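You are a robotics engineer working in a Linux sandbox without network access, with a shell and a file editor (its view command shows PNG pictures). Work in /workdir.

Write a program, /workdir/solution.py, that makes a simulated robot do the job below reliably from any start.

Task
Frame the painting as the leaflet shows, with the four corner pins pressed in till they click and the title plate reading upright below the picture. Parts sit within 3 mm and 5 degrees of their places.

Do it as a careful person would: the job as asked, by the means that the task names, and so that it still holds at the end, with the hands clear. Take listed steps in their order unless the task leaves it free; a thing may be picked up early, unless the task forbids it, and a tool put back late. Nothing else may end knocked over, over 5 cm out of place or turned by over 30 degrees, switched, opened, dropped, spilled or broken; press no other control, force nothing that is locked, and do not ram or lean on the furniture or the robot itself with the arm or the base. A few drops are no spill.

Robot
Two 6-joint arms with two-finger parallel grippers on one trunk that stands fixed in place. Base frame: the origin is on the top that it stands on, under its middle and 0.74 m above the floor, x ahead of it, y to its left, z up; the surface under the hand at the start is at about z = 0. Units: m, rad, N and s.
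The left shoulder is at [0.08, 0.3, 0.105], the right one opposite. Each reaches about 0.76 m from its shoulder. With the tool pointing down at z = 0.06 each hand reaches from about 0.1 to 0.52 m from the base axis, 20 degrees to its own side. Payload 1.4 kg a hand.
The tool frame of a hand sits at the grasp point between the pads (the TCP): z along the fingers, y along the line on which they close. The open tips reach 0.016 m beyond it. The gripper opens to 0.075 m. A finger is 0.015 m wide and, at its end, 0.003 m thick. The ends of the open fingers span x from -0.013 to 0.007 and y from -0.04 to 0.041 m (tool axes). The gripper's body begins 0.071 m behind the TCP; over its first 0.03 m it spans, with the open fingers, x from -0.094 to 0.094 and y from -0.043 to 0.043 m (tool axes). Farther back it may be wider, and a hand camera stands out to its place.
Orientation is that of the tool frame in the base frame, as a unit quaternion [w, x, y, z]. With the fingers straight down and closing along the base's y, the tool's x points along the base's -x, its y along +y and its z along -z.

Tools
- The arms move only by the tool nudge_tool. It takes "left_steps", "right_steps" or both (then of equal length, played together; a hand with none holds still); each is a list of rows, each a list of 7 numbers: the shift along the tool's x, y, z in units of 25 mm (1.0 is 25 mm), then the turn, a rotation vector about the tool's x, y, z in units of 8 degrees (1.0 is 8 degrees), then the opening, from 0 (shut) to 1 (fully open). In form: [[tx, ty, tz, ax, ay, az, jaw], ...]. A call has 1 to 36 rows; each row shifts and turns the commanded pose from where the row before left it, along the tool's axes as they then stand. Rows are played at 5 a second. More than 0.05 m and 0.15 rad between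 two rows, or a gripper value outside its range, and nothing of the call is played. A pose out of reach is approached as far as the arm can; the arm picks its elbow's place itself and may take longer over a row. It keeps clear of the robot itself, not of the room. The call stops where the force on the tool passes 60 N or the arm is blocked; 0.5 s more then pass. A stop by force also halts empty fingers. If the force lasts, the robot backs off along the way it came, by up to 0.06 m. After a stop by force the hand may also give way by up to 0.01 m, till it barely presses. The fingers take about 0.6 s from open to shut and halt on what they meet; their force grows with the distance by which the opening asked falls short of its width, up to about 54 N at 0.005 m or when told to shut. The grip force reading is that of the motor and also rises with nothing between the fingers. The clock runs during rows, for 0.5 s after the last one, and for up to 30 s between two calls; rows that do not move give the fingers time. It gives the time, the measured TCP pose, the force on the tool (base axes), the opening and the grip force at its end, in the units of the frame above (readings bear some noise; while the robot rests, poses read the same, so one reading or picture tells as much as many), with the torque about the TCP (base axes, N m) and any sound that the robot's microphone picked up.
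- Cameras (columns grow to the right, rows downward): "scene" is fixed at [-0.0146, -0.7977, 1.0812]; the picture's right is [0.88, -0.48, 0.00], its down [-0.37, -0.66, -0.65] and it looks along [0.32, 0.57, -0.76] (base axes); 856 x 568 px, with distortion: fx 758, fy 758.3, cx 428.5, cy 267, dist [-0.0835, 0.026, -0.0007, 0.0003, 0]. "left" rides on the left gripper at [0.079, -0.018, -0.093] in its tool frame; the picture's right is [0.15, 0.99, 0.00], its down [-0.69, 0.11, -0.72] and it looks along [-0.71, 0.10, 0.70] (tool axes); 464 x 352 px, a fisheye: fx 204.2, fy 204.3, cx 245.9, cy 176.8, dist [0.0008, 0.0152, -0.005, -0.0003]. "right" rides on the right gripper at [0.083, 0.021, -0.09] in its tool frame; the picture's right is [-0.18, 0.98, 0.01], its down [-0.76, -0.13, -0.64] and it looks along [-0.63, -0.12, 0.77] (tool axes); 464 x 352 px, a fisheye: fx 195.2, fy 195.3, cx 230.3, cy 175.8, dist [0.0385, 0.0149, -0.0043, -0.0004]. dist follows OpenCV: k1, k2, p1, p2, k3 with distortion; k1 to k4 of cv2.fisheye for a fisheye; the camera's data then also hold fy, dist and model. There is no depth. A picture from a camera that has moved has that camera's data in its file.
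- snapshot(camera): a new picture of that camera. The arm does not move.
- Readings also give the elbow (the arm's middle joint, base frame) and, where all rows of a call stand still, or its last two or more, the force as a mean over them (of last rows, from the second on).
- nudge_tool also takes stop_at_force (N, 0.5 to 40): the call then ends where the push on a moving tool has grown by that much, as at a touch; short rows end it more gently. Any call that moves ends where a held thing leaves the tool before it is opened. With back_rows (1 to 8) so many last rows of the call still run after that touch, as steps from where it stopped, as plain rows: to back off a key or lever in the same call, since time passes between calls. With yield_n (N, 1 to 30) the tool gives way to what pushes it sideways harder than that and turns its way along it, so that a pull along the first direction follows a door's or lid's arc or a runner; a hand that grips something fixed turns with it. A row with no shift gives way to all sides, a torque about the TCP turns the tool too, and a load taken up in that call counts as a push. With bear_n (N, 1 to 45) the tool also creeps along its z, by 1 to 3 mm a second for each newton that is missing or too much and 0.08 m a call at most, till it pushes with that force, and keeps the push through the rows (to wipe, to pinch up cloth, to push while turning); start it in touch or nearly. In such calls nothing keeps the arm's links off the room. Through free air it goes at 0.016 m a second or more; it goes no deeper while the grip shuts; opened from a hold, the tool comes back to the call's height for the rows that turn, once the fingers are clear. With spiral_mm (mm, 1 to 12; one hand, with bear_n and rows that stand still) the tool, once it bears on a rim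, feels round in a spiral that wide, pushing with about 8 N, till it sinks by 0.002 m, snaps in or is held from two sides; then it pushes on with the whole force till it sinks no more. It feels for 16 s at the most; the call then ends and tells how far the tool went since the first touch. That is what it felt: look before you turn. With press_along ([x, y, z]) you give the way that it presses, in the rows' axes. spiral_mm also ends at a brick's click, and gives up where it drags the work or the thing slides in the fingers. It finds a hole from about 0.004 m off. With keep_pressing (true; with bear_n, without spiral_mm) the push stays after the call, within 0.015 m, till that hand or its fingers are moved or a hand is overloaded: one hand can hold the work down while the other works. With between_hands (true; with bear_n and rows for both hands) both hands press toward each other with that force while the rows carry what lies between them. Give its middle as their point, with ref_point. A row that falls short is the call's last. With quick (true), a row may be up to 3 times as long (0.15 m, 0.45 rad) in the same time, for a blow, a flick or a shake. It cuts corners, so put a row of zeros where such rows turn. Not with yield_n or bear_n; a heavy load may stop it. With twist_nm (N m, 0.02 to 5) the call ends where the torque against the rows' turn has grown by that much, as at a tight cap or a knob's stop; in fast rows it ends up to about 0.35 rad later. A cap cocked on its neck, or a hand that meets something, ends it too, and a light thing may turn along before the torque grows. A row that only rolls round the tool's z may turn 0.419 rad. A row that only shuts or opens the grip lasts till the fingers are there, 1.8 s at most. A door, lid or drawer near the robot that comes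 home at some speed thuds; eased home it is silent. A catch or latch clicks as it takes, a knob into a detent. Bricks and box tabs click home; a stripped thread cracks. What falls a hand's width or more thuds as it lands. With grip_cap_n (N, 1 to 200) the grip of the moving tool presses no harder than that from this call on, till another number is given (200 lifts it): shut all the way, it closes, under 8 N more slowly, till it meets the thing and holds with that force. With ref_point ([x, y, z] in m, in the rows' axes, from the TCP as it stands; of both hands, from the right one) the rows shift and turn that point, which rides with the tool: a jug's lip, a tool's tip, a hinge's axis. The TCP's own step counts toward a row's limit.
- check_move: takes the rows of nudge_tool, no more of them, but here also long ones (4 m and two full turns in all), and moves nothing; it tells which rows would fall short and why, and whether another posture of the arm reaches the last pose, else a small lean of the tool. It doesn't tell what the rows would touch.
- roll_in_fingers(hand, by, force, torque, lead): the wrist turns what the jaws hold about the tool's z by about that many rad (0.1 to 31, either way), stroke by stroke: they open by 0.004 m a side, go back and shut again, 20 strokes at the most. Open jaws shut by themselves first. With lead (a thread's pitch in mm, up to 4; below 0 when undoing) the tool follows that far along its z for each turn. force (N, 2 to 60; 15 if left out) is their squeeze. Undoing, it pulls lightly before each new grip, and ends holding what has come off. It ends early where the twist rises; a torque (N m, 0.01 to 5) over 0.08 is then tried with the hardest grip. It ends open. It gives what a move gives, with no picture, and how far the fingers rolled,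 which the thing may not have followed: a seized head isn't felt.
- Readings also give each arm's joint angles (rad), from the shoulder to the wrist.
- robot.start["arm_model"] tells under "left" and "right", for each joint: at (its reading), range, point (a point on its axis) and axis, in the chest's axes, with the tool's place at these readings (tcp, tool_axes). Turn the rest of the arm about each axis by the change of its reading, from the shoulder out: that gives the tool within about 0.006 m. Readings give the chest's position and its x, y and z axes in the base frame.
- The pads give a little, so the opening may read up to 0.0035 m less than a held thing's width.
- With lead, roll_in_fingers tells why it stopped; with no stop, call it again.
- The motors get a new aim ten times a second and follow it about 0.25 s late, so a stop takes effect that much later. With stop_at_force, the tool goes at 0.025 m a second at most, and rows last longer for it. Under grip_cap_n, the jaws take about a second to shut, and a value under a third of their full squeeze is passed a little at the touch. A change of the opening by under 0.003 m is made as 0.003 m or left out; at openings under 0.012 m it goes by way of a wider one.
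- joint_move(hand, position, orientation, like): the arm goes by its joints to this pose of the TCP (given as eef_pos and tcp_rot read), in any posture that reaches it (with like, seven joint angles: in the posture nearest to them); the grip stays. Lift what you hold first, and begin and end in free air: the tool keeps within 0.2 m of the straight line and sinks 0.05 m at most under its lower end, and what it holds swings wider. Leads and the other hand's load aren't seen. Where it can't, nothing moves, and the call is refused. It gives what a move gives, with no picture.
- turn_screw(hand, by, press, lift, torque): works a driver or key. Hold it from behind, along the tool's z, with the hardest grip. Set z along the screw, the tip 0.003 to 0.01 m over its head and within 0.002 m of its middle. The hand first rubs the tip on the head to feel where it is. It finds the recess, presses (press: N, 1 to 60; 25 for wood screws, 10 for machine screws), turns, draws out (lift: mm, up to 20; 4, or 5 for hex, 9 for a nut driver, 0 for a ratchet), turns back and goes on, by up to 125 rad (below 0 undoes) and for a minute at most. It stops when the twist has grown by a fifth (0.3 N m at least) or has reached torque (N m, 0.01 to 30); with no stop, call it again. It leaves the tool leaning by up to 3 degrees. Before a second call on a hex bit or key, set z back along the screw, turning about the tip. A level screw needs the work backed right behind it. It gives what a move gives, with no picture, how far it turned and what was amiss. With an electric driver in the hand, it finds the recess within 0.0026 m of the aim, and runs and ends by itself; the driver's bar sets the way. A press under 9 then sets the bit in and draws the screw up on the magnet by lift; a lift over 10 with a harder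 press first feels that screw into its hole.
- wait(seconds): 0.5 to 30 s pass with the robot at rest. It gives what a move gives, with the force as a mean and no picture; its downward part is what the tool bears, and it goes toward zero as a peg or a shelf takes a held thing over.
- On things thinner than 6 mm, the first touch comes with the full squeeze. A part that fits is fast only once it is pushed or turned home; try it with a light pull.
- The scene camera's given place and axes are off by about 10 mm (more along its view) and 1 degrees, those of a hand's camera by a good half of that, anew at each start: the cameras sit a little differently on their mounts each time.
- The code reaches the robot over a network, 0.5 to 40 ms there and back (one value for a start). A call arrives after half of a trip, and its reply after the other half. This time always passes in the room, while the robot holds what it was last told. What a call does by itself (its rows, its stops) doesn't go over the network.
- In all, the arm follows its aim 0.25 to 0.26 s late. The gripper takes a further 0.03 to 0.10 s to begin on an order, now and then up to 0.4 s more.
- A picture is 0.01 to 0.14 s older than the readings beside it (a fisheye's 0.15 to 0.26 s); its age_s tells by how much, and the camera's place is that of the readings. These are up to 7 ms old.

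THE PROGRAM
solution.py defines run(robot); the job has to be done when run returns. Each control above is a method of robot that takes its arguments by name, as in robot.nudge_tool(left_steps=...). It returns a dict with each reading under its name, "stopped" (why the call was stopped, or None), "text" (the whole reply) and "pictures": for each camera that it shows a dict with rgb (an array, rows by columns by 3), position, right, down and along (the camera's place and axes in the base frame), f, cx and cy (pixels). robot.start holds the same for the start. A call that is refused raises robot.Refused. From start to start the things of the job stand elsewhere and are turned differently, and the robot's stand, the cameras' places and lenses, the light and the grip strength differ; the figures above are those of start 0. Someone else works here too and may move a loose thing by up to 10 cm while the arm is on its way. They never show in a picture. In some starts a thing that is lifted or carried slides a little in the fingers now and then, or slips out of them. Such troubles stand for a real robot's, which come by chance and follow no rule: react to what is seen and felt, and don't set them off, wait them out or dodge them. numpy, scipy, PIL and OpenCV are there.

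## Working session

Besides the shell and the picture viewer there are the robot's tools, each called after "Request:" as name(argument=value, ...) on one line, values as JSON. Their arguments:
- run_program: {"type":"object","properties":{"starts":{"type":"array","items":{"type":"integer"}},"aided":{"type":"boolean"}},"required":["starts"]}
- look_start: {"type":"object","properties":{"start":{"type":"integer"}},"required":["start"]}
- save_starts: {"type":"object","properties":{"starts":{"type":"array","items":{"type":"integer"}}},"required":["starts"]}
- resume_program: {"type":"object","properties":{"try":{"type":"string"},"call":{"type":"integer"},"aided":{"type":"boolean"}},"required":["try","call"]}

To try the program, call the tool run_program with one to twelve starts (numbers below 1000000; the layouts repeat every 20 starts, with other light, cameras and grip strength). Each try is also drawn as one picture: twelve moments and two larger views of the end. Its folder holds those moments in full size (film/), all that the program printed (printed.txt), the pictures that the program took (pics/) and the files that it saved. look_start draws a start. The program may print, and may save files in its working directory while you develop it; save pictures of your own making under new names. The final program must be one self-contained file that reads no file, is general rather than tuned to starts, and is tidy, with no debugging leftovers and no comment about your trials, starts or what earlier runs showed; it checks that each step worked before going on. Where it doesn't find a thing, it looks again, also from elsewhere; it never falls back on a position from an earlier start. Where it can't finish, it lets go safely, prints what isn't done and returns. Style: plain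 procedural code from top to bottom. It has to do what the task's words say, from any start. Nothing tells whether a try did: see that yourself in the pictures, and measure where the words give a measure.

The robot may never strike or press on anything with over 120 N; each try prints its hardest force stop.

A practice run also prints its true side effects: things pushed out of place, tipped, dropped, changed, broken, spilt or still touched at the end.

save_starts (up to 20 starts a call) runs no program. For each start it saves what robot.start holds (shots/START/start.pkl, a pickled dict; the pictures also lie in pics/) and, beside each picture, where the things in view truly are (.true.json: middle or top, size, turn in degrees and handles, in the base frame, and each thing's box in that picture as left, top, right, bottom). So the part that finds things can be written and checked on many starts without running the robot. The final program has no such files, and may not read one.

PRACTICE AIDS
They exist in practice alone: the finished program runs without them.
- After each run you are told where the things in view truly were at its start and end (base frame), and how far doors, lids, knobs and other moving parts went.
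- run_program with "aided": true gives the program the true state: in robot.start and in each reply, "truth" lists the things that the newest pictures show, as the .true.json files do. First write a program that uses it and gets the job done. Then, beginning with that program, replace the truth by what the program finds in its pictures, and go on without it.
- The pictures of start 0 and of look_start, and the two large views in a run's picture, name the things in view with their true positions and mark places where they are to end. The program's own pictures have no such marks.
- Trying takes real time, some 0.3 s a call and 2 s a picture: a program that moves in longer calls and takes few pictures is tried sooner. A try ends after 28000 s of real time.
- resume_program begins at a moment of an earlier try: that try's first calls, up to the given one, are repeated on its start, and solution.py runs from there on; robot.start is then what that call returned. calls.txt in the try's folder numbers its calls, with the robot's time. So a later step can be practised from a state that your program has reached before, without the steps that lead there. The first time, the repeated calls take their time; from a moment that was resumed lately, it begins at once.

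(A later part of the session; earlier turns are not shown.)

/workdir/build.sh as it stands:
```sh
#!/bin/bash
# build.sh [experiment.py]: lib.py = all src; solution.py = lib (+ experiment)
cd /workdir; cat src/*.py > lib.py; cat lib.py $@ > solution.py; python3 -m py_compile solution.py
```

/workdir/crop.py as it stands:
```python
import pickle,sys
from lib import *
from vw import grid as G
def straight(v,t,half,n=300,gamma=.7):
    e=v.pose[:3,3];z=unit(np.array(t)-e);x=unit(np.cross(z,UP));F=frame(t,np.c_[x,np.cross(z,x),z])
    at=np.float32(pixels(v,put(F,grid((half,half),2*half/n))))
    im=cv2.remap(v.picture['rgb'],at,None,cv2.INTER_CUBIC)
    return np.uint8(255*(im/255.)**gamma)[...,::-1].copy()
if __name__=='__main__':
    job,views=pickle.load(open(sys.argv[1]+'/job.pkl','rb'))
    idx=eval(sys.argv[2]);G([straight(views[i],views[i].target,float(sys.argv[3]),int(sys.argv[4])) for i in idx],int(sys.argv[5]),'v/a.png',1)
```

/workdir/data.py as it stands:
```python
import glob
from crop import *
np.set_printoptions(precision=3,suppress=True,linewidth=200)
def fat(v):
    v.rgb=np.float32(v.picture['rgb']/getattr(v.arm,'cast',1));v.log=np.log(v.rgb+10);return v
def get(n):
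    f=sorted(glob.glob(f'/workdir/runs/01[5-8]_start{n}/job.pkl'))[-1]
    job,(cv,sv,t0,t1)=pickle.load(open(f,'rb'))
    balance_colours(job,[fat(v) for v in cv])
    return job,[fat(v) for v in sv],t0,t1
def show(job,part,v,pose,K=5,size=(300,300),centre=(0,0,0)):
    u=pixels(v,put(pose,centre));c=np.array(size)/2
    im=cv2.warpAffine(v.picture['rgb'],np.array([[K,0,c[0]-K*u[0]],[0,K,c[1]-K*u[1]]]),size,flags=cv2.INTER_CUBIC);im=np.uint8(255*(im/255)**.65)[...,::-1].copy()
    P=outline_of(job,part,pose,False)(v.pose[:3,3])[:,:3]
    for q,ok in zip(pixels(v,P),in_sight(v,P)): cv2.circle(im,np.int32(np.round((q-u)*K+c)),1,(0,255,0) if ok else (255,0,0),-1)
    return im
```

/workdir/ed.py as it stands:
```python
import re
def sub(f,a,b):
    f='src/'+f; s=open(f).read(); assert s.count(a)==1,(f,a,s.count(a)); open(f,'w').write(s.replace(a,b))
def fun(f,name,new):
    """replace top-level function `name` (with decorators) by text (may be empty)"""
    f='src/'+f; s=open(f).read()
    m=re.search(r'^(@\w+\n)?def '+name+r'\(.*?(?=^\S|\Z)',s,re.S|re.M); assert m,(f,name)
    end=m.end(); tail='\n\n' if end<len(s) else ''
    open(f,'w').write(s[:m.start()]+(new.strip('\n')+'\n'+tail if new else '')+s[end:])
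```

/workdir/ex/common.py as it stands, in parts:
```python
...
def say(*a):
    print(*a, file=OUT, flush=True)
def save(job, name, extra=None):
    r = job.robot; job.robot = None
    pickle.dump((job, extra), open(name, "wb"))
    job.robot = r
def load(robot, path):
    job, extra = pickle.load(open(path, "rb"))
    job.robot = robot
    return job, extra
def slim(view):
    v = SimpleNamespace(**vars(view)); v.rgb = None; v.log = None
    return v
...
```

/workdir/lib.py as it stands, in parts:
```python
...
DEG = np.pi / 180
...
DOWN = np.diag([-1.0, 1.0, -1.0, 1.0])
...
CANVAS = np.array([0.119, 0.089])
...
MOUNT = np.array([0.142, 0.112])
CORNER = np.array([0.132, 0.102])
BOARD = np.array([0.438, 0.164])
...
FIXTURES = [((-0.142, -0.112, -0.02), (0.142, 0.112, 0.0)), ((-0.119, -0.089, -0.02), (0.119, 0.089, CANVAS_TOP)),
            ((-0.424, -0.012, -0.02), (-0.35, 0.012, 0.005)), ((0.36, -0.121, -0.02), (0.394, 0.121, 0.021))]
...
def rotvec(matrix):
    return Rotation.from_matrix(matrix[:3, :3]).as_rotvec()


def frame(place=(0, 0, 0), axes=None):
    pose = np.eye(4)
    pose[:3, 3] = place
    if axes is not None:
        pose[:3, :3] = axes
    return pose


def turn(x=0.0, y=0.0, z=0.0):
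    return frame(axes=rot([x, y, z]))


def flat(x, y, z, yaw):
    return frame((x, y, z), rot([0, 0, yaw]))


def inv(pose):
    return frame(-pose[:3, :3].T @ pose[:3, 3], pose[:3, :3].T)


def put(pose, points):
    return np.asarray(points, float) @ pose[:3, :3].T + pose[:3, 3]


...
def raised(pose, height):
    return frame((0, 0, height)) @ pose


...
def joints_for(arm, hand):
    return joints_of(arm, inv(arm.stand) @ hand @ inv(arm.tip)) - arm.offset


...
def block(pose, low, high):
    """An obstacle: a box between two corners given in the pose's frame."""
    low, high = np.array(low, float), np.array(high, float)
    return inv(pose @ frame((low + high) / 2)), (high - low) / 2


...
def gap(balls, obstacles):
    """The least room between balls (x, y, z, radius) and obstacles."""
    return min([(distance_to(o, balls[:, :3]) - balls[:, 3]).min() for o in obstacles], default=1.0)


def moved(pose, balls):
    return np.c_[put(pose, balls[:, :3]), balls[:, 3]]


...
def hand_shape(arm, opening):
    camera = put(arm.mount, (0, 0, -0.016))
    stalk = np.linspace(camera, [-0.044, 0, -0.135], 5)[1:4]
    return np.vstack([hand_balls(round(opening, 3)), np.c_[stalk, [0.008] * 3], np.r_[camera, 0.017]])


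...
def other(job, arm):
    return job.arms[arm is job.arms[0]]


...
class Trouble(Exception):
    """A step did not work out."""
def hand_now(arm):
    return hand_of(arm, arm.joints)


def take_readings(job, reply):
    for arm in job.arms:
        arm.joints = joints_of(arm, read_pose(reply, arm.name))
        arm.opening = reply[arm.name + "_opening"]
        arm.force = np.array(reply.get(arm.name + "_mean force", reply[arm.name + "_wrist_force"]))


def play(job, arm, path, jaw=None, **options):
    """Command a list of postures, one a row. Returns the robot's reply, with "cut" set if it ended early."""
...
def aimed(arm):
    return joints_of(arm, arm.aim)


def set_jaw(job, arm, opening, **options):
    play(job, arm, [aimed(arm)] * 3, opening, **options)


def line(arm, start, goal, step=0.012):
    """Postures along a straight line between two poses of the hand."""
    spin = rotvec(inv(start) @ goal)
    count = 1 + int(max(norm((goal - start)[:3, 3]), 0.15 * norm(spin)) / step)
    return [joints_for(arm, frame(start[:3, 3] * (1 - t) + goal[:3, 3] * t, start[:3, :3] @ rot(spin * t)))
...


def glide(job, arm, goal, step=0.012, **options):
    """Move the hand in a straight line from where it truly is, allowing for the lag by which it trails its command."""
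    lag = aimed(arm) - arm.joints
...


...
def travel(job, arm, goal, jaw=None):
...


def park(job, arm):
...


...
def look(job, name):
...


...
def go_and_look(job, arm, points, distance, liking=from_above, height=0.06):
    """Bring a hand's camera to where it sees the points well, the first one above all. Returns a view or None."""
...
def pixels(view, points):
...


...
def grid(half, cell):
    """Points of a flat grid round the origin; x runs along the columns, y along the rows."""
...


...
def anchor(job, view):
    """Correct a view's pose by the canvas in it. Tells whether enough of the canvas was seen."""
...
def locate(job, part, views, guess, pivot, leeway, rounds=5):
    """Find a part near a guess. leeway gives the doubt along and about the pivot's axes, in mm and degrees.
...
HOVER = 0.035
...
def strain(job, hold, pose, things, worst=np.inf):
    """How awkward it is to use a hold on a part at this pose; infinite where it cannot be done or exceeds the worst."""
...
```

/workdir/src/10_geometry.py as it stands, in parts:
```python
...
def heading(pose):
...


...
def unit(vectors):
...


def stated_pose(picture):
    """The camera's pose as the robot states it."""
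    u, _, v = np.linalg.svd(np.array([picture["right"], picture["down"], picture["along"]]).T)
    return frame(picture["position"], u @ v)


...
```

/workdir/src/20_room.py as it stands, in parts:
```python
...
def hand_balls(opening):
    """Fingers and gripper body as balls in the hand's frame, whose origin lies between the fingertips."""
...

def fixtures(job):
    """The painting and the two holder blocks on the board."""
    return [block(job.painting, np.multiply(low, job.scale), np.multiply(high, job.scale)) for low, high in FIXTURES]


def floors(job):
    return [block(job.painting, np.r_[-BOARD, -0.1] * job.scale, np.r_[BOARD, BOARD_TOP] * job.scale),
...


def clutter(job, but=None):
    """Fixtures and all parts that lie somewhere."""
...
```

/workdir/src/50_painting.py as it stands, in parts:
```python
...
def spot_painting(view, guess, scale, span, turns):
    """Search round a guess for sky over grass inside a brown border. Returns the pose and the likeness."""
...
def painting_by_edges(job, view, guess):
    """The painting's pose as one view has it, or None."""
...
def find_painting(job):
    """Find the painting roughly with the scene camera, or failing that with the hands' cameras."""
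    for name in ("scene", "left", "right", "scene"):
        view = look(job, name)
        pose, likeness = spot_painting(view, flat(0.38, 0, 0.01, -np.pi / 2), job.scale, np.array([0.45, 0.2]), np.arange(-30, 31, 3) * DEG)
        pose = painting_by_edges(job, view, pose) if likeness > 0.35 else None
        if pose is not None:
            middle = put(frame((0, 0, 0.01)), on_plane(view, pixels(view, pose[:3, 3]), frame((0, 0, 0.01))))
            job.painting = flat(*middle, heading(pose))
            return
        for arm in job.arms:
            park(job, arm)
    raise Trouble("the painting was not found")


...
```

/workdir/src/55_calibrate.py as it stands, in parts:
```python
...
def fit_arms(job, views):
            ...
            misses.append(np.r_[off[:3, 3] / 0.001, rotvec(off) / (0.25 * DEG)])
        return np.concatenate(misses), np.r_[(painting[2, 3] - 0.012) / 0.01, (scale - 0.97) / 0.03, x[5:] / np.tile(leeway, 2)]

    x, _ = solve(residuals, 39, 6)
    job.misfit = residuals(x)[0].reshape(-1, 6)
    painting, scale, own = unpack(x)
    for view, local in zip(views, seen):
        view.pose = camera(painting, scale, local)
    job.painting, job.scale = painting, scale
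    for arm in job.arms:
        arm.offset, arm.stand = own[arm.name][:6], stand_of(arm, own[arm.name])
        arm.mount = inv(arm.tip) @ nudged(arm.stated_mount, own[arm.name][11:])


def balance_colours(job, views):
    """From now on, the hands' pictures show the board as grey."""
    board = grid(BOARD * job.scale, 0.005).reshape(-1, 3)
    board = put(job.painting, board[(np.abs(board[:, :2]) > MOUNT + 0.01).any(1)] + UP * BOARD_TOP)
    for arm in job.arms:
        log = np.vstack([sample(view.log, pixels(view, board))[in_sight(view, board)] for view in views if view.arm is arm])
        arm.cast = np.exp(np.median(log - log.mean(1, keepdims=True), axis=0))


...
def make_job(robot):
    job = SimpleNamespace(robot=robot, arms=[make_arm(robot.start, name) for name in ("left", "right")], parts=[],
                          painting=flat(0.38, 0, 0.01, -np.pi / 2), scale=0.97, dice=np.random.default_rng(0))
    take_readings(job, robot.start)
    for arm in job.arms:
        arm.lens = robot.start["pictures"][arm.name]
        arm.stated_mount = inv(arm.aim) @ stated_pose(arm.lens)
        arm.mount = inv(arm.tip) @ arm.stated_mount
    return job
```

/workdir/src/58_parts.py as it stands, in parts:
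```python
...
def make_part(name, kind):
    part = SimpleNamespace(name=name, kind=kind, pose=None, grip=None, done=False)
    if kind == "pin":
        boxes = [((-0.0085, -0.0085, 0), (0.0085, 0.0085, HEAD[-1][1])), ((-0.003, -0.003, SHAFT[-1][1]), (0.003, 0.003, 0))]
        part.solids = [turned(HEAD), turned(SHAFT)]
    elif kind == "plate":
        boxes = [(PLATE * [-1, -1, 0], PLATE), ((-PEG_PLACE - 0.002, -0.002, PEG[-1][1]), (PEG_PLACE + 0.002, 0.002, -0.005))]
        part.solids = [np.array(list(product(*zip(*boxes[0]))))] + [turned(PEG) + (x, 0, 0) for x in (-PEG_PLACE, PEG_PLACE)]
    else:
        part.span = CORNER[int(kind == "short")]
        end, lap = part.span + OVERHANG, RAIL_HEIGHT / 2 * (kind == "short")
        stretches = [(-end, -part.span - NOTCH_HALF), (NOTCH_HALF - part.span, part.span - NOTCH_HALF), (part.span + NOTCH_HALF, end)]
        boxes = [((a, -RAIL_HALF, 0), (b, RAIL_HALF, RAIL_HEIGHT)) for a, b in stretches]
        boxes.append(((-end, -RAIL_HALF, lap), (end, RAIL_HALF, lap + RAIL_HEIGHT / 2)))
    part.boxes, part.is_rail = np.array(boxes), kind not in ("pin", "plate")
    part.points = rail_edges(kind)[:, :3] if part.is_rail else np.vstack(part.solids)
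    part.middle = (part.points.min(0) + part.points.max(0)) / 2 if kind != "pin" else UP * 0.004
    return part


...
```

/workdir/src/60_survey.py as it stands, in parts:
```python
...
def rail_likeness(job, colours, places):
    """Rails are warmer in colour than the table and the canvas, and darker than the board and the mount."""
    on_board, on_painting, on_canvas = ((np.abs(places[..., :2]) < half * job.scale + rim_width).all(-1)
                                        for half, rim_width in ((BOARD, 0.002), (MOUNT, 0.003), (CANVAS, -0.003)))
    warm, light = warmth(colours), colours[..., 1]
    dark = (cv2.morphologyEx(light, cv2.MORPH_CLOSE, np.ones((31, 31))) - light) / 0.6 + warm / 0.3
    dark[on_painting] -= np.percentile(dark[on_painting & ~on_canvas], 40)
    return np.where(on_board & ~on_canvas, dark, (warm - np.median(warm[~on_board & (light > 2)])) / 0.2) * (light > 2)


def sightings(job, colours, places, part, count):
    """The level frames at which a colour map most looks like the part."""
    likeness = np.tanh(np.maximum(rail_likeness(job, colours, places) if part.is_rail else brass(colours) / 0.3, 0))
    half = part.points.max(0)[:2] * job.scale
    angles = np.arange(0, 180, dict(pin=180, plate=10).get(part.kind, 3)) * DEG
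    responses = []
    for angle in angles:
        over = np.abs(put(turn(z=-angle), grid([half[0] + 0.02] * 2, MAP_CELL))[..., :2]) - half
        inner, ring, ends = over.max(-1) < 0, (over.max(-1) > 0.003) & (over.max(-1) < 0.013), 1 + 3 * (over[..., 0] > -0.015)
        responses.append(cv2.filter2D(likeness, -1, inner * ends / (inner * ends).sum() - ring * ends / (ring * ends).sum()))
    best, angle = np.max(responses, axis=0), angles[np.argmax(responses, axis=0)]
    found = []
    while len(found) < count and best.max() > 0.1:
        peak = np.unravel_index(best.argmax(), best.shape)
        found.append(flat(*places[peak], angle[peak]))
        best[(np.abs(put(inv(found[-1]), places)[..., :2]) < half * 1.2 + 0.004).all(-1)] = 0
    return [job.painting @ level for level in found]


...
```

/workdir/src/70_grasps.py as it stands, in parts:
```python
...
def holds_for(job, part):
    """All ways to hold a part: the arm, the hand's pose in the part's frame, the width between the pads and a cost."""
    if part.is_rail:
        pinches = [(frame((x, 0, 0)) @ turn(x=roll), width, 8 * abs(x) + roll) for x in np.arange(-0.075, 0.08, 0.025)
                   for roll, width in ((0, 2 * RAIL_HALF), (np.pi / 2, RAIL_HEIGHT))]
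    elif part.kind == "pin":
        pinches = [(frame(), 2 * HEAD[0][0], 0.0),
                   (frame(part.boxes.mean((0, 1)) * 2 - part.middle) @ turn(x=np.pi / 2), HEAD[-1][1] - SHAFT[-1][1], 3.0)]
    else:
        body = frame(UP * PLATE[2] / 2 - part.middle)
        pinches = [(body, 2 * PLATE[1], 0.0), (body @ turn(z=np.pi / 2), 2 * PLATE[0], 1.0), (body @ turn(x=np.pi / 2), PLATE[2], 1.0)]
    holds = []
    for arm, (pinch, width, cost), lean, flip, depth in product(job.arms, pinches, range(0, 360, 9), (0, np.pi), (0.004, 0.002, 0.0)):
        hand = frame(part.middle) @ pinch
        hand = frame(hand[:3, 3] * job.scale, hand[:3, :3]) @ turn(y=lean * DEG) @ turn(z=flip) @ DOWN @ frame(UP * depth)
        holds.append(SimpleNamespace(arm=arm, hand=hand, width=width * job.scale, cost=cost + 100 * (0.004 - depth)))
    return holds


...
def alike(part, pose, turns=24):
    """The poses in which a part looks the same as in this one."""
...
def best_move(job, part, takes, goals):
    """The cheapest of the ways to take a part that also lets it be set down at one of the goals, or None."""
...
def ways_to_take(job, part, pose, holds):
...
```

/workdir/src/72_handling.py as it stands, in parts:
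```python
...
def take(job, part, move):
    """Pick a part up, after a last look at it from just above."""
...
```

View /workdir/v/a.png

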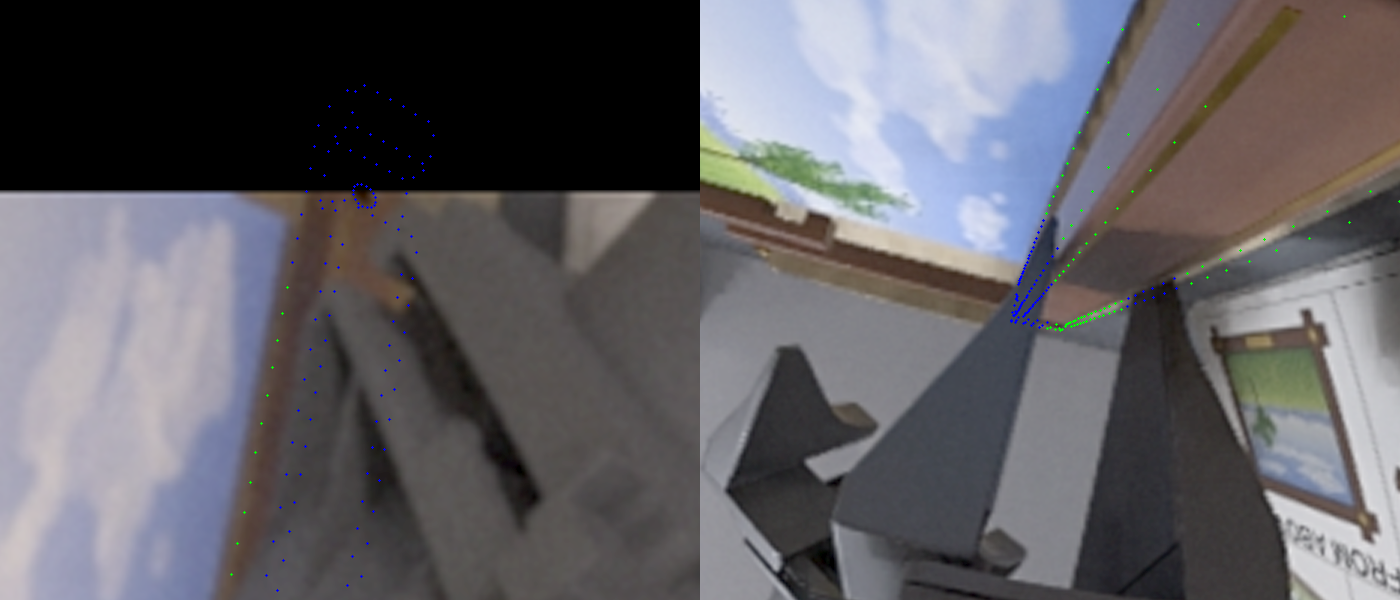

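```bash
cd /workdir && cat >> ex/common.py <<'E'
def tell(job, name):
    for t in job.robot.snapshot(camera="scene")["truth"]:
        if name in t["name"]: say("   truth", t["name"], t["centre"], put(inv(job.painting), t["centre"]) * 1000, t["yaw"], t["tilt"])
def fat(v):
    v.rgb = np.float32(v.picture['rgb'] / getattr(v.arm, 'cast', 1)); v.log = np.log(v.rgb + 10); return v
def mm(off):
    return f"{np.round(off[:3, 3] * 1000, 2)} {np.round(rotvec(off) / DEG, 2)}"
E
cat > ex/rail2.py <<'E'

def main(robot):
    job, (move, log) = load(robot, "/workdir/runs/020_start2/job.pkl")
    arm = move.hold.arm; part = arm.held; s = job.scale
    hand = move.goal @ frame((-.001, -.001, 0)) @ turn(z=-.3 * DEG) @ inv(part.grip)
    for h in [0.003] * 10 + [0.001, 0, -.001]:
        glide(job, arm, raised(hand, h))
        say(h, mm(inv(hand @ part.grip) @ hand_now(arm) @ part.grip), arm.force, ((aimed(arm) - arm.joints) / DEG).round(2))
    set_jaw(job, arm, 0.04); arm.held = part.grip = None; part.pose = move.goal
    glide(job, arm, raised(hand, HOVER)); log = []
    for a in job.arms[::-1]:
        park(job, other(job, a))
        for x, d in ((0, .2), (-a.side * .08, .13), (-a.side * .08, .16)):
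            c = put(job.painting, (x, .095, .01))
            pts = np.vstack([c, put(move.goal, part.points[::8] * s), put(job.painting, job.spots[::15] * s)])
            v = go_and_look(job, a, pts, d, height=0.04)
            if v: say(anchor(job, v), v.agree); log.append(v)
    tell(job, "long")
    save(job, "job.pkl", (move, [slim(v) for v in log]))
E
./build.sh ex/common.py ex/rail2.py
```

```text
(no output)
```

Request:
resume_program(try="020_start2", call=78, aided=true)

```text
start 2: the program ran to its end; ended at 200 s after 31 calls; force stops 0; side effects: none; picture: runs/021_start2/film.png
truly, at the start (base frame, m): drilled frame rail middle [0.421, 0.276, 0.012], turned 174.0 degrees; long frame rail middle [0.412, 0.228, 0.012], turned 170.0 degrees; short frame rail middle [0.232, -0.174, 0.012], turned -9.0 degrees; short frame rail middle [0.365, -0.277, 0.012], turned 175.0 degrees; title plate middle [0.316, 0.34, 0.011], turned -10.0 degrees; corner pin middle [0.22, -0.387, 0.011], turned 140.0 degrees; corner pin middle [0.42, -0.403, 0.011], turned -23.0 degrees; corner pin middle [0.445, -0.323, 0.011], turned 137.0 degrees; corner pin middle [0.235, -0.348, 0.011], turned 42.0 degrees; framing board middle [0.392, -0.001, 0.015], turned -96.0 degrees; mounted painting middle [0.392, -0.001, 0.009], turned -96.0 degrees; framing leaflet middle [0.66, -0.031, 0.122], turned -96.0 degrees
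truly, at the end (base frame, m): drilled frame rail middle [0.421, 0.276, 0.012], turned 174.0 degrees; long frame rail middle [0.487, -0.01, 0.02], turned 84.0 degrees; short frame rail middle [0.232, -0.174, 0.012], turned -9.0 degrees; short frame rail middle [0.365, -0.277, 0.012], turned 175.0 degrees; title plate middle [0.316, 0.34, 0.011], turned -10.0 degrees; corner pin middle [0.17, -0.48, 0.008], turned -118.0 degrees; corner pin middle [0.414, -0.405, 0.011], turned -113.0 degrees; corner pin middle [0.443, -0.328, 0.011], turned -133.0 degrees; corner pin middle [0.23, -0.347, 0.011], turned 131.0 degrees; mounted painting middle [0.392, -0.001, 0.009], turned -96.0 degrees; framing board middle [0.392, -0.001, 0.015], turned -96.0 degrees; framing leaflet middle [0.66, -0.031, 0.122], turned -96.0 degrees
```

```bash
cd /workdir && R=$(ls -d runs/* | tail -1); cat $R/out.txt; tail -1 $R/calls.txt; cat > t26.py <<'E'
from data import *
job,(move,log)=pickle.load(open('runs/021_start2/job.pkl','rb'));[fat(v) for v in log];s=job.scale;ims=[]
for v in log:
    P=put(job.painting,(grid((.17,.02),.00025)+(0,.102,.018))*s)
    im=cv2.remap(v.picture['rgb'],np.float32(pixels(v,P)),None,cv2.INTER_CUBIC);im=np.uint8(255*(im/255)**.6)[::-1,:,::-1].copy()
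    for y in (-12,-8.6,8.6,12): im[int(round(80+4*y)),::8]=(0,255,0)
    for x in (-160,-144.5,-119.5,119.5,144.5,160): im[::8,int(round(680+4*x))]=(0,255,0)
    cv2.putText(im,str(put(inv(job.painting),v.pose[:3,3])),(500,14),0,.5,(0,0,255),1);ims.append(im)
G(ims,1,'v/a.png',1)
E
python3 t26.py
```

```text
0.003 [ 0.59 -0.29  2.34] [-0.15 -0.12  0.13] [ 8.2 -4.   1.7] [ 0.05 -0.34  0.36 -0.84 -0.48 -0.24]
0.003 [0.27 0.01 2.47] [-0.07 -0.19  0.16] [ 7.5 -3.9 -0.5] [ 0.02 -0.25  0.01 -0.46 -0.32 -0.45]
0.003 [ 1.03 -0.32  2.56] [-0.02 -0.19  0.  ] [ 6.5 -2.  -0.5] [ 0.08 -0.17 -0.31 -0.1  -0.16 -0.58]
0.003 [0.01 0.49 2.57] [-0.02 -0.18  0.  ] [ 6.2 -2.6 -1.6] [-0.01 -0.26 -0.3   0.01  0.03 -0.55]
0.003 [0.17 0.73 2.76] [ 0.1  -0.1  -0.12] [ 0.3  0.  -3.4] [-0.04 -0.41 -0.1   0.01  0.12 -0.38]
0.003 [-0.25 -0.5   3.99] [ 0.19 -0.17 -0.1 ] [ 8.3 -4.2 -0.2] [-0.09  0.1  -0.88  0.43  0.25 -0.24]
0.003 [2.34 2.4  8.59] [ 0.91 -0.27 -0.21] [-7.7  3.  -1.5] [ 0.07  0.34 -0.21  0.43  0.17 -0.17]
0.003 [-1.11 -0.95  3.8 ] [-0.02  0.15 -0.07] [-5.   1.4  0.1] [ 0.04  0.63 -0.49  0.27  0.08 -0.  ]
0.003 [-0.34  0.05  1.99] [-0.02  0.15 -0.07] [-8.5  4.9 -1.7] [ 0.04  0.48 -0.4   0.18 -0.03  0.12]
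0.003 [0.94 1.58 3.04] [ 0.24  0.06 -0.08] [-9.1  2.9 -2. ] [ 0.12  0.08  0.35  0.01 -0.18  0.16]
0.001 [-0.55 -0.64  0.42] [0.01 0.07 0.11] [ 6.  -3.   5.3] [ 0.13  0.42 -0.39  0.45 -0.28  0.05]
0 [-0.36 -0.35  0.83] [-0.01 -0.01 -0.07] [-8.4  4.2 -2.3] [ 0.1   0.52 -0.39  0.28 -0.24  0.17]
-0.001 [-0.35 -0.45  0.03] [-0.06 -0.01  0.08] [-2.3  0.9  0.7] [ 0.07  0.7  -0.47  0.18 -0.23  0.09]
True 396
True 376
True 366
True 399
True 253
True 287
   truth long frame rail [0.487, -0.01, 0.02] [-1.6519 92.4138  6.7573] 84.0 0
109 200.1 s snapshot
```

View /workdir/v/a.png

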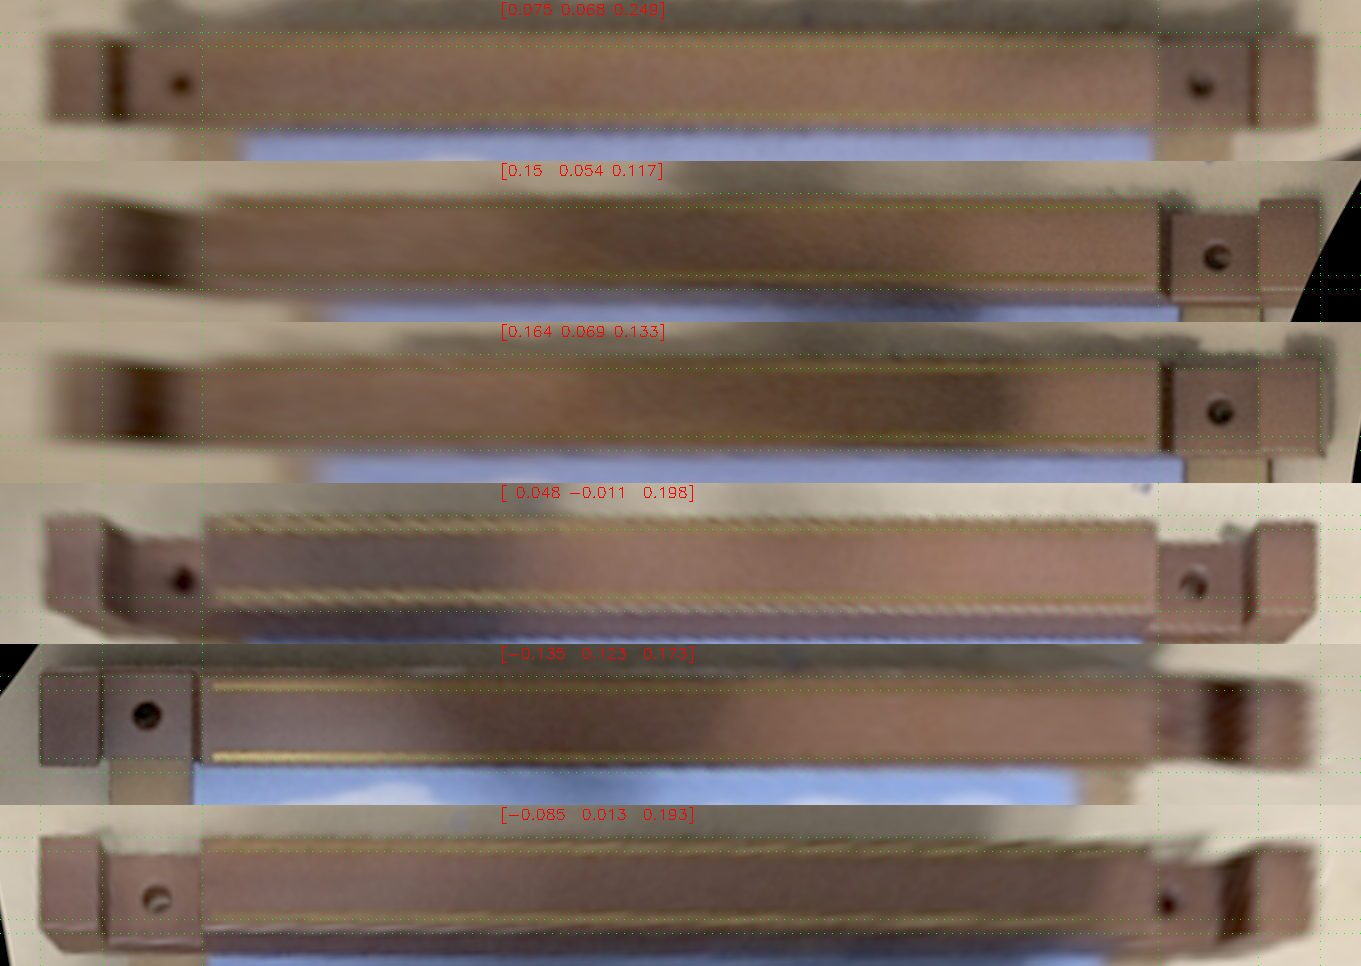

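```bash
cd /workdir
python3 - <<'E'
from ed import *
sub('70_grasps.py','''        holds.append(SimpleNamespace(arm=arm, hand=hand, width=width * job.scale, cost=cost + 100 * (0.004 - depth)))''',
'''        room = gap(moved(hand, hand_shape(arm, 0)[-15:]), [block(frame(), part.points.min(0), part.points.max(0))])
        if room > 0.02:
            holds.append(SimpleNamespace(arm=arm, hand=hand, width=width * job.scale, cost=cost + 100 * (0.004 - depth) + 0.02 / room))''')
E
cat > ex/rail3.py <<'E'

def survey(job, arm, parts, tag):
    s = job.scale
    pts = np.vstack([job.painting[:3, 3], put(job.painting, grid(MOUNT * s + 0.02, 0.04).reshape(-1, 3))])
    v = go_and_look(job, arm, pts, 0.18, height=0.06); anchor(job, v)
    for p in parts:
        pose, sc = locate(job, p, [v], p.pose, p.pose, (2, 2, 0.1, 0.05, 0.05, 1), 8)
        say(tag, p.kind, round(sc, 2), v.agree, [((put(inv(job.painting), put(pose, (k * p.span * s, 0, 0))) - put(inv(job.painting), put(p.pose, (k * p.span * s, 0, 0))))[:2] * 1000).round(2) for k in (-1, 1)])
    return v
def main(robot):
    job, (move, log) = load(robot, "/workdir/runs/021_start2/job.pkl")
    part = max(job.parts[:2], key=lambda p: p.pose[1, 3]); s = job.scale
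    seat = job.painting @ flat(0, -CORNER[1] * s, 0, 0)
    move = best_move(job, part, ways_to_take(job, part, part.pose, holds_for(job, part)), alike(part, seat))
    arm = move.hold.arm; take(job, part, move)
    hand = move.goal @ inv(part.grip)
    def at(x, y, z): return frame(job.painting[:3, :3] @ (x, y, z) / 1000) @ hand
    def rep(): say(mm(inv(seat) @ hand_now(arm) @ inv(hand) @ seat), arm.force)
    travel(job, arm, joints_for(arm, raised(hand, HOVER)))
    for p in ((0, -3, 15), (0, -3, 5), (0, -3, 1), (0, -3, 0.5), (0, 0, 0.5), (0, 2, 0.5), (0, 3, 0.5), (0, 4, 0.5), (0, 4, 0.5)):
        glide(job, arm, at(*p)); rep()
    tell(job, "drilled"); tell(job, "paint")
    set_jaw(job, arm, 0.045); rep(); arm.held = part.grip = None; part.pose = move.goal
    glide(job, arm, raised(hand, HOVER))
    v = survey(job, arm, job.parts[:2], "a")
    part = max(job.parts[2:4], key=lambda p: p.pose[0, 3])
    seat = job.painting @ flat(CORNER[0] * s, 0, 0, np.pi / 2)
    move = best_move(job, part, ways_to_take(job, part, part.pose, holds_for(job, part)), alike(part, seat))
    arm = move.hold.arm; take(job, part, move)
    travel(job, arm, joints_for(arm, raised(move.goal @ inv(part.grip), HOVER)))
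    save(job, "job.pkl", (move, [slim(v)]))
E
./build.sh ex/common.py ex/rail3.py
```

```text
(no output)
```

Request:
resume_program(try="021_start2", call=109, aided=true)

```text
start 2: the program ran to its end; ended at 249 s after 34 calls; force stops 0; side effects: frame side rail1 is still touched; picture: runs/022_start2/film.png
truly, at the start (base frame, m): drilled frame rail middle [0.421, 0.276, 0.012], turned 174.0 degrees; long frame rail middle [0.412, 0.228, 0.012], turned 170.0 degrees; short frame rail middle [0.232, -0.174, 0.012], turned -9.0 degrees; short frame rail middle [0.365, -0.277, 0.012], turned 175.0 degrees; title plate middle [0.316, 0.34, 0.011], turned -10.0 degrees; corner pin middle [0.22, -0.387, 0.011], turned 140.0 degrees; corner pin middle [0.42, -0.403, 0.011], turned -23.0 degrees; corner pin middle [0.445, -0.323, 0.011], turned 137.0 degrees; corner pin middle [0.235, -0.348, 0.011], turned 42.0 degrees; framing board middle [0.392, -0.001, 0.015], turned -96.0 degrees; mounted painting middle [0.392, -0.001, 0.009], turned -96.0 degrees; framing leaflet middle [0.66, -0.031, 0.122], turned -96.0 degrees
truly, at the end (base frame, m): drilled frame rail middle [0.307, 0.007, 0.02], turned 82.0 degrees; long frame rail middle [0.495, -0.017, 0.02], turned 82.0 degrees; short frame rail middle [0.232, -0.174, 0.012], turned -9.0 degrees; short frame rail middle [0.382, -0.124, 0.056], turned 175.0 degrees; title plate middle [0.317, 0.34, 0.011], turned -10.0 degrees; corner pin middle [0.17, -0.48, 0.008], turned -118.0 degrees; corner pin middle [0.409, -0.402, 0.011], turned -113.0 degrees; corner pin middle [0.443, -0.328, 0.011], turned -133.0 degrees; corner pin middle [0.228, -0.349, 0.011], turned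 131.0 degrees; framing board middle [0.393, -0.001, 0.015], turned -96.0 degrees; mounted painting middle [0.401, -0.005, 0.009], turned -98.0 degrees; framing leaflet middle [0.66, -0.031, 0.122], turned -96.0 degrees
```

```bash
cd /workdir && R=$(ls -d runs/* | tail -1); cat $R/out.txt; tail -1 $R/calls.txt
```

```text
take long score 0.88 shift [-2.0092 -1.8075  0.9386]
  miss [-3.0032 -0.2134  0.3599] [6.  0.7 0.7]
  miss [ 1.369  -1.333   3.1222] [0.1 0.  2.5]
  miss [ 0.495  -0.227  -0.2731] [0.6 0.5 1.8]
  opening 0.0215 0.022217734063403792 [ 1.6622 -0.3273 -0.6299]
  opening 0.0215 [ 0.8 -0.1 -2.8]
[-3.63 -5.93 17.02] [-0.47  0.62  0.08] [0.9 1.1 0.5]
[ 0.62 -2.85  4.53] [ 0.01 -0.07 -0.05] [-0.7 -0.5  1.2]
[ 0.52 -4.26  1.4 ] [-0.24 -0.01 -0.07] [-0.5  0.7  2.7]
[ 0.27 -3.98  1.  ] [-0.26 -0.01  0.09] [-0.9  0.5  4.1]
[-0.36 -2.73  0.22] [-0.32 -0.09  0.08] [-4.4  4.5  4.6]
[-1.   -2.    0.43] [-1.01  0.18  0.35] [-6.4  3.6  4.9]
[-1.07 -1.63  0.51] [-1.1   0.25  0.35] [-4.6 -0.1  6.8]
[-0.94 -0.54  0.45] [-0.94  0.1   0.52] [-6.6  1.3  5.4]
[-0.34  7.63  0.4 ] [ 0.53  0.06 -0.98] [-4.2  1.7  3.8]
   truth drilled frame rail [0.307, 0.007, 0.02] [  1.1718 -88.3652   6.7573] 82.0 0
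   truth mounted painting [0.401, -0.005, 0.009] [ 2.8006  6.3837 -4.2427] -98.0 0
[ 5.2  18.34 -0.29] [ 3.19 -0.97 -1.52] [-0.68 -0.68  1.91]
a long 0.81 377 [array([-0.28,  0.83]), array([-0.29, -0.65])]
a long 0.88 377 [array([ 1.15, -0.44]), array([ 1.15, -0.31])]
take short score 0.83 shift [-0.3119  2.7707 -3.0512]
  miss [-0.5512  0.6091  1.4783] [ 0.4 -0.5  1.6]
  miss [-0.4423 -0.2035 -0.252 ] [0.3 0.3 1.7]
  miss [ 1.6787 -1.2033 -0.1685] [-1.5 -0.7  1.2]
  opening 0.0215 0.022217734063403792 [ 1.8277 -0.9017 -1.1262]
  opening 0.0215 [ 0.5 -0.5 -3.7]
143 249.1 s nudge_tool
```

```bash
cd /workdir
python3 - <<'E'
from ed import *
import re
s=open('src/20_room.py').read().replace('job.painting','job.board');open('src/20_room.py','w').write(s)
fun('20_room.py','fixtures','''
def fixtures(job):
    """The painting and the two holder blocks on the board."""
    return [block(pose, np.multiply(low, job.scale), np.multiply(high, job.scale))
            for pose, (low, high) in zip([job.painting] * 2 + [job.board] * 2, FIXTURES)]
''')
sub('50_painting.py','job.painting = flat(*middle','job.painting = job.board = flat(*middle')
sub('55_calibrate.py','job.painting, job.scale = painting, scale','job.painting, job.board, job.scale = painting, painting, scale')
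sub('55_calibrate.py','''    take_readings(job, robot.start)''','''    job.board = job.painting
    take_readings(job, robot.start)''')
s=open('src/60_survey.py').read().replace('job.painting','job.board');open('src/60_survey.py','w').write(s)
sub('60_survey.py','''    on_board, on_painting, on_canvas = ((np.abs(places[..., :2]) < half * job.scale + rim_width).all(-1)
                                        for half, rim_width in ((BOARD, 0.002), (MOUNT, 0.003), (CANVAS, -0.003)))
''','''    on_board, local = within(places, BOARD * job.scale + 0.002), put(inv(job.painting) @ job.board, places)
    on_painting, on_canvas = within(local, MOUNT * job.scale + 0.003), within(local, CANVAS * job.scale - 0.003)
''')
sub('60_survey.py','best[(np.abs(put(inv(found[-1]), places)[..., :2]) < half * 1.2 + 0.004).all(-1)] = 0','best[within(put(inv(found[-1]), places), half * 1.2 + 0.004)] = 0')
sub('10_geometry.py','''def stated_pose(''','''def within(points, half):
    return (np.abs(points[..., :2]) < half).all(-1)


def stated_pose(''')
sub('55_calibrate.py','board[(np.abs(board[:, :2]) > MOUNT + 0.01).any(1)]','board[~within(board, MOUNT + 0.01)]')
sub('58_parts.py','grip=None, done=False','grip=None, seat=None, done=False')
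E
cat >> src/50_painting.py <<'E'


def follow_painting(job, view):
    """Put the painting, and all that sits on it, where the view's hand finds it. Tells whether it was seen."""
    reckoned = view.pose
    if not anchor(job, view):
        guess, likeness = spot_painting(view, job.painting, job.scale, 0.11, np.arange(-20, 21, 2) * DEG)
        pose = painting_by_edges(job, view, guess) if likeness > 0.35 else None
        view.pose = reckoned if pose is None else job.painting @ inv(pose) @ reckoned
        if pose is None or not anchor(job, view):
            view.pose = reckoned
            return False
    seen, felt = (camera @ inv(view.arm.mount) for camera in (view.pose, reckoned))
    change = flat(*felt[:3, 3], heading(felt @ inv(seen))) @ frame(-seen[:3, 3])
    job.painting, view.pose = change @ job.painting, change @ view.pose
    for part in job.parts:
        if part.seat is not None:
            part.pose = change @ part.pose
    return True
E
cat >> src/72_handling.py <<'E'


def lower(job, arm, hand):
    """Come down from above to a pose in free air, correcting on the way."""
    for height in (0.015, 0.005, 0.002, 0.0):
        glide(job, arm, raised(hand, height), 0.005)


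def let_go(job, arm):
    """Open the fingers a little, and lift them off the part."""
    part = arm.held
    part.pose, part.grip, arm.held = hand_now(arm) @ part.grip, None, None
    set_jaw(job, arm, arm.opening + 0.01)
    rise(job, arm)


def rise(job, arm, back=(0, 0, 0)):
    """Draw back from a touch, then go straight up."""
    start = frame(back) @ hand_now(arm)
    play(job, arm, [joints_for(arm, start)] * 2 + line(arm, start, raised(start, HOVER), 0.006))


def poke_pose(job, spot, way):
    """The arm and the pose in which its shut fingertips best push on a spot along a level direction."""
    options, things = [], clutter(job) + floors(job)
    for arm, yaw, lean, side in product(job.arms, range(0, 360, 15), range(-40, 41, 10), range(-30, 31, 15)):
        hand = flat(*spot, math.atan2(way[1], way[0]) + yaw * DEG) @ turn(y=lean * DEG) @ turn(x=side * DEG) @ DOWN
        balls = moved(hand, hand_balls(0))
        ahead, height = (balls[:, :3] - spot) @ way + balls[:, 3], balls[:, 2] - spot[2]
        tip, flank = ahead[height < 0.006].max(), ahead[height < 0.016].max()
        hold = SimpleNamespace(arm=arm, hand=frame(-way * (flank + 0.009)) @ hand, width=0.0, cost=400 * (flank - tip))
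        cost = strain(job, hold, frame(), things, options[-1][0] if options else np.inf)
        if cost < (options[-1][0] if options else np.inf):
            options.append((cost, arm, hold.hand, frame(-way * tip) @ hand))
    if not options:
        raise Trouble("no hand can get behind a rail to push it")
    return options[-1][1:]


def poke(job, spot, way, distance):
    """Push lightly on a spot with the shut fingertips. The spot and the direction are given in the painting's frame."""
    arm, start, touch = poke_pose(job, put(job.painting, spot), job.painting[:3, :3] @ way)
    start, end = inv(job.painting) @ start, frame(np.multiply(way, distance)) @ inv(job.painting) @ touch
    park(job, other(job, arm))
    travel(job, arm, joints_for(arm, raised(job.painting @ start, HOVER)), 0.0)
    follow_painting(job, look(job, arm.name))
    lower(job, arm, job.painting @ start)
    glide(job, arm, job.painting @ end, 0.001)
    say("  poke", arm.name, start[:3, 2].round(2), start[:3, 0].round(2), ((inv(job.painting) @ hand_now(arm) - end)[:3, 3] * 1000).round(1))
    rise(job, arm, job.painting[:3, :3] @ way * -0.006)
    return arm
E
cat >> ex/common.py <<'E'
def survey(job, arm, tag):
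    s = job.scale
    pts = np.vstack([job.painting[:3, 3], put(job.painting, grid(MOUNT * s + 0.02, 0.04).reshape(-1, 3))])
    park(job, other(job, arm)); vs = []
    for k in (-1, 1):
        v = go_and_look(job, arm, pts, 0.18, liking=lambda eye, t: unit(eye - t) @ unit(job.painting[:3, :3] @ (0.6 * k, -.2, 1)), height=0.06)
        (anchor if vs else follow_painting)(job, v); vs.append(v)
    for p in job.parts:
        if p.seat is None or not p.is_rail: continue
        g = job.painting @ p.seat
        R = [locate(job, p, vs, raised(g, h), g, (3, 3, 2, 1, 1.5, 1), 10) for h in ((0, .009, .018) if p.kind == "short" else (0,))]
        p.pose, sc = max(R, key=lambda r: r[1])
        say(tag, p.kind, round(sc, 2), [((put(inv(job.painting) @ p.pose, (k * p.span * s, 0, 0)) - put(p.seat, (k * p.span * s, 0, 0))) * 1000).round(1) for k in (-1, 1)])
    return vs
E
cat > ex/rail4.py <<'E'

def main(robot):
    job, (move, log) = load(robot, "/workdir/runs/022_start2/job.pkl")
    job.board = job.painting; s = job.scale; arm = move.hold.arm; part = arm.held
    for p in job.parts: p.seat = None
    for p in job.parts[:2]: p.seat = flat(0, np.sign((inv(job.painting) @ p.pose)[1, 3]) * CORNER[1] * s, 0, 0)
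    say(follow_painting(job, look(job, arm.name)), mm(inv(job.board) @ job.painting))
    seat = flat(CORNER[0] * s, 0, 0, np.pi / 2)
    lower(job, arm, job.painting @ frame((0.005, -0.005, 0.018 * s + 0.0015)) @ inv(job.board) @ move.goal @ inv(part.grip))
    let_go(job, arm); part.seat = seat
    survey(job, arm, "placed")
    poke(job, put(inv(job.painting) @ part.pose, (-.13 * s, 0, .004)), (0, 1, 0), 0.0075)
    survey(job, arm, "y")
    poke(job, put(inv(job.painting) @ part.pose, (0, -.012 * s, .003)), (-1, 0, 0), 0.008)
    vs = survey(job, arm, "x")
    save(job, "job.pkl", [slim(v) for v in vs])
E
./build.sh ex/common.py ex/rail4.py
```

```text
(no output)
```

Request:
resume_program(try="022_start2", call=143, aided=true)

```text
start 2: the program ran to its end; ended at 318 s after 36 calls; force stops 0; side effects: none; picture: runs/023_start2/film.png
truly, at the start (base frame, m): drilled frame rail middle [0.421, 0.276, 0.012], turned 174.0 degrees; long frame rail middle [0.412, 0.228, 0.012], turned 170.0 degrees; short frame rail middle [0.232, -0.174, 0.012], turned -9.0 degrees; short frame rail middle [0.365, -0.277, 0.012], turned 175.0 degrees; title plate middle [0.316, 0.34, 0.011], turned -10.0 degrees; corner pin middle [0.22, -0.387, 0.011], turned 140.0 degrees; corner pin middle [0.42, -0.403, 0.011], turned -23.0 degrees; corner pin middle [0.445, -0.323, 0.011], turned 137.0 degrees; corner pin middle [0.235, -0.348, 0.011], turned 42.0 degrees; framing board middle [0.392, -0.001, 0.015], turned -96.0 degrees; mounted painting middle [0.392, -0.001, 0.009], turned -96.0 degrees; framing leaflet middle [0.66, -0.031, 0.122], turned -96.0 degrees
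truly, at the end (base frame, m): drilled frame rail middle [0.307, 0.008, 0.02], turned 82.0 degrees; long frame rail middle [0.495, -0.017, 0.02], turned 82.0 degrees; short frame rail middle [0.232, -0.174, 0.012], turned -9.0 degrees; short frame rail middle [0.385, -0.126, 0.02], turned 172.0 degrees; title plate middle [0.317, 0.34, 0.011], turned -10.0 degrees; corner pin middle [0.17, -0.48, 0.008], turned -118.0 degrees; corner pin middle [0.227, -0.35, 0.011], turned 131.0 degrees; framing board middle [0.393, -0.001, 0.015], turned -96.0 degrees; mounted painting middle [0.401, -0.005, 0.009], turned -98.0 degrees; framing leaflet middle [0.66, -0.031, 0.122], turned -96.0 degrees
```

```bash
cd /workdir && R=$(ls -d runs/* | tail -1); cat $R/out.txt; tail -1 $R/calls.txt
```

```text
True [ 2.9   8.3  -0.21] [ 0.    0.   -1.77]
placed long 0.7 [array([-0.2,  1. , -0.2]), array([-0.2, -0.3,  0.2])]
placed long 0.63 [array([-1.9, -0.3, -1.2]), array([-1.9,  0.3,  1.2])]
placed short 0.72 [array([ 1.8, -4.4,  7.3]), array([ 0.4, -4.4,  7.9])]
  poke right [ 0.09  0.15 -0.98] [0.49 0.85 0.17] [ 0.8 -2.8 -0.6]
y long 0.64 [array([-0.3, -0.4,  0.3]), array([-0.3,  0.9, -0.5])]
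y long 0.69 [array([ 0.2, -0.7, -1.2]), array([ 0.2, -0.7,  0.4])]
y short 0.62 [array([ 1.8,  0. , -1.5]), array([ 0.6, -0. , -0.1])]
  poke right [-0.17 -0.04 -0.98] [-0.95 -0.25  0.17] [ 4.5 -1.  -2.2]
x long 0.7 [array([-0.5,  2.1, -0.7]), array([-0.5,  0.7,  0.3])]
x long 0.64 [array([-3.4, -0.4, -1.3]), array([-3.5, -0.4,  0.3])]
x short 0.63 [array([-0.1,  0.6, -1.3]), array([-0.2,  0.5, -0.4])]
179 318.2 s snapshot
```

```bash
cd /workdir && cat > t27.py <<'E'
from data import *
job,vs=pickle.load(open('runs/023_start2/job.pkl','rb'));[fat(v) for v in vs];ims=[]
for v in vs:
  for p in job.parts[:2]:
    for k in (-1,1): ims.append(show(job,p,v,p.pose,6,(340,340),(k*.125,0,.01)))
G(ims,4,'v/a.png',1)
E
python3 t27.py
```

```text
(no output)
```

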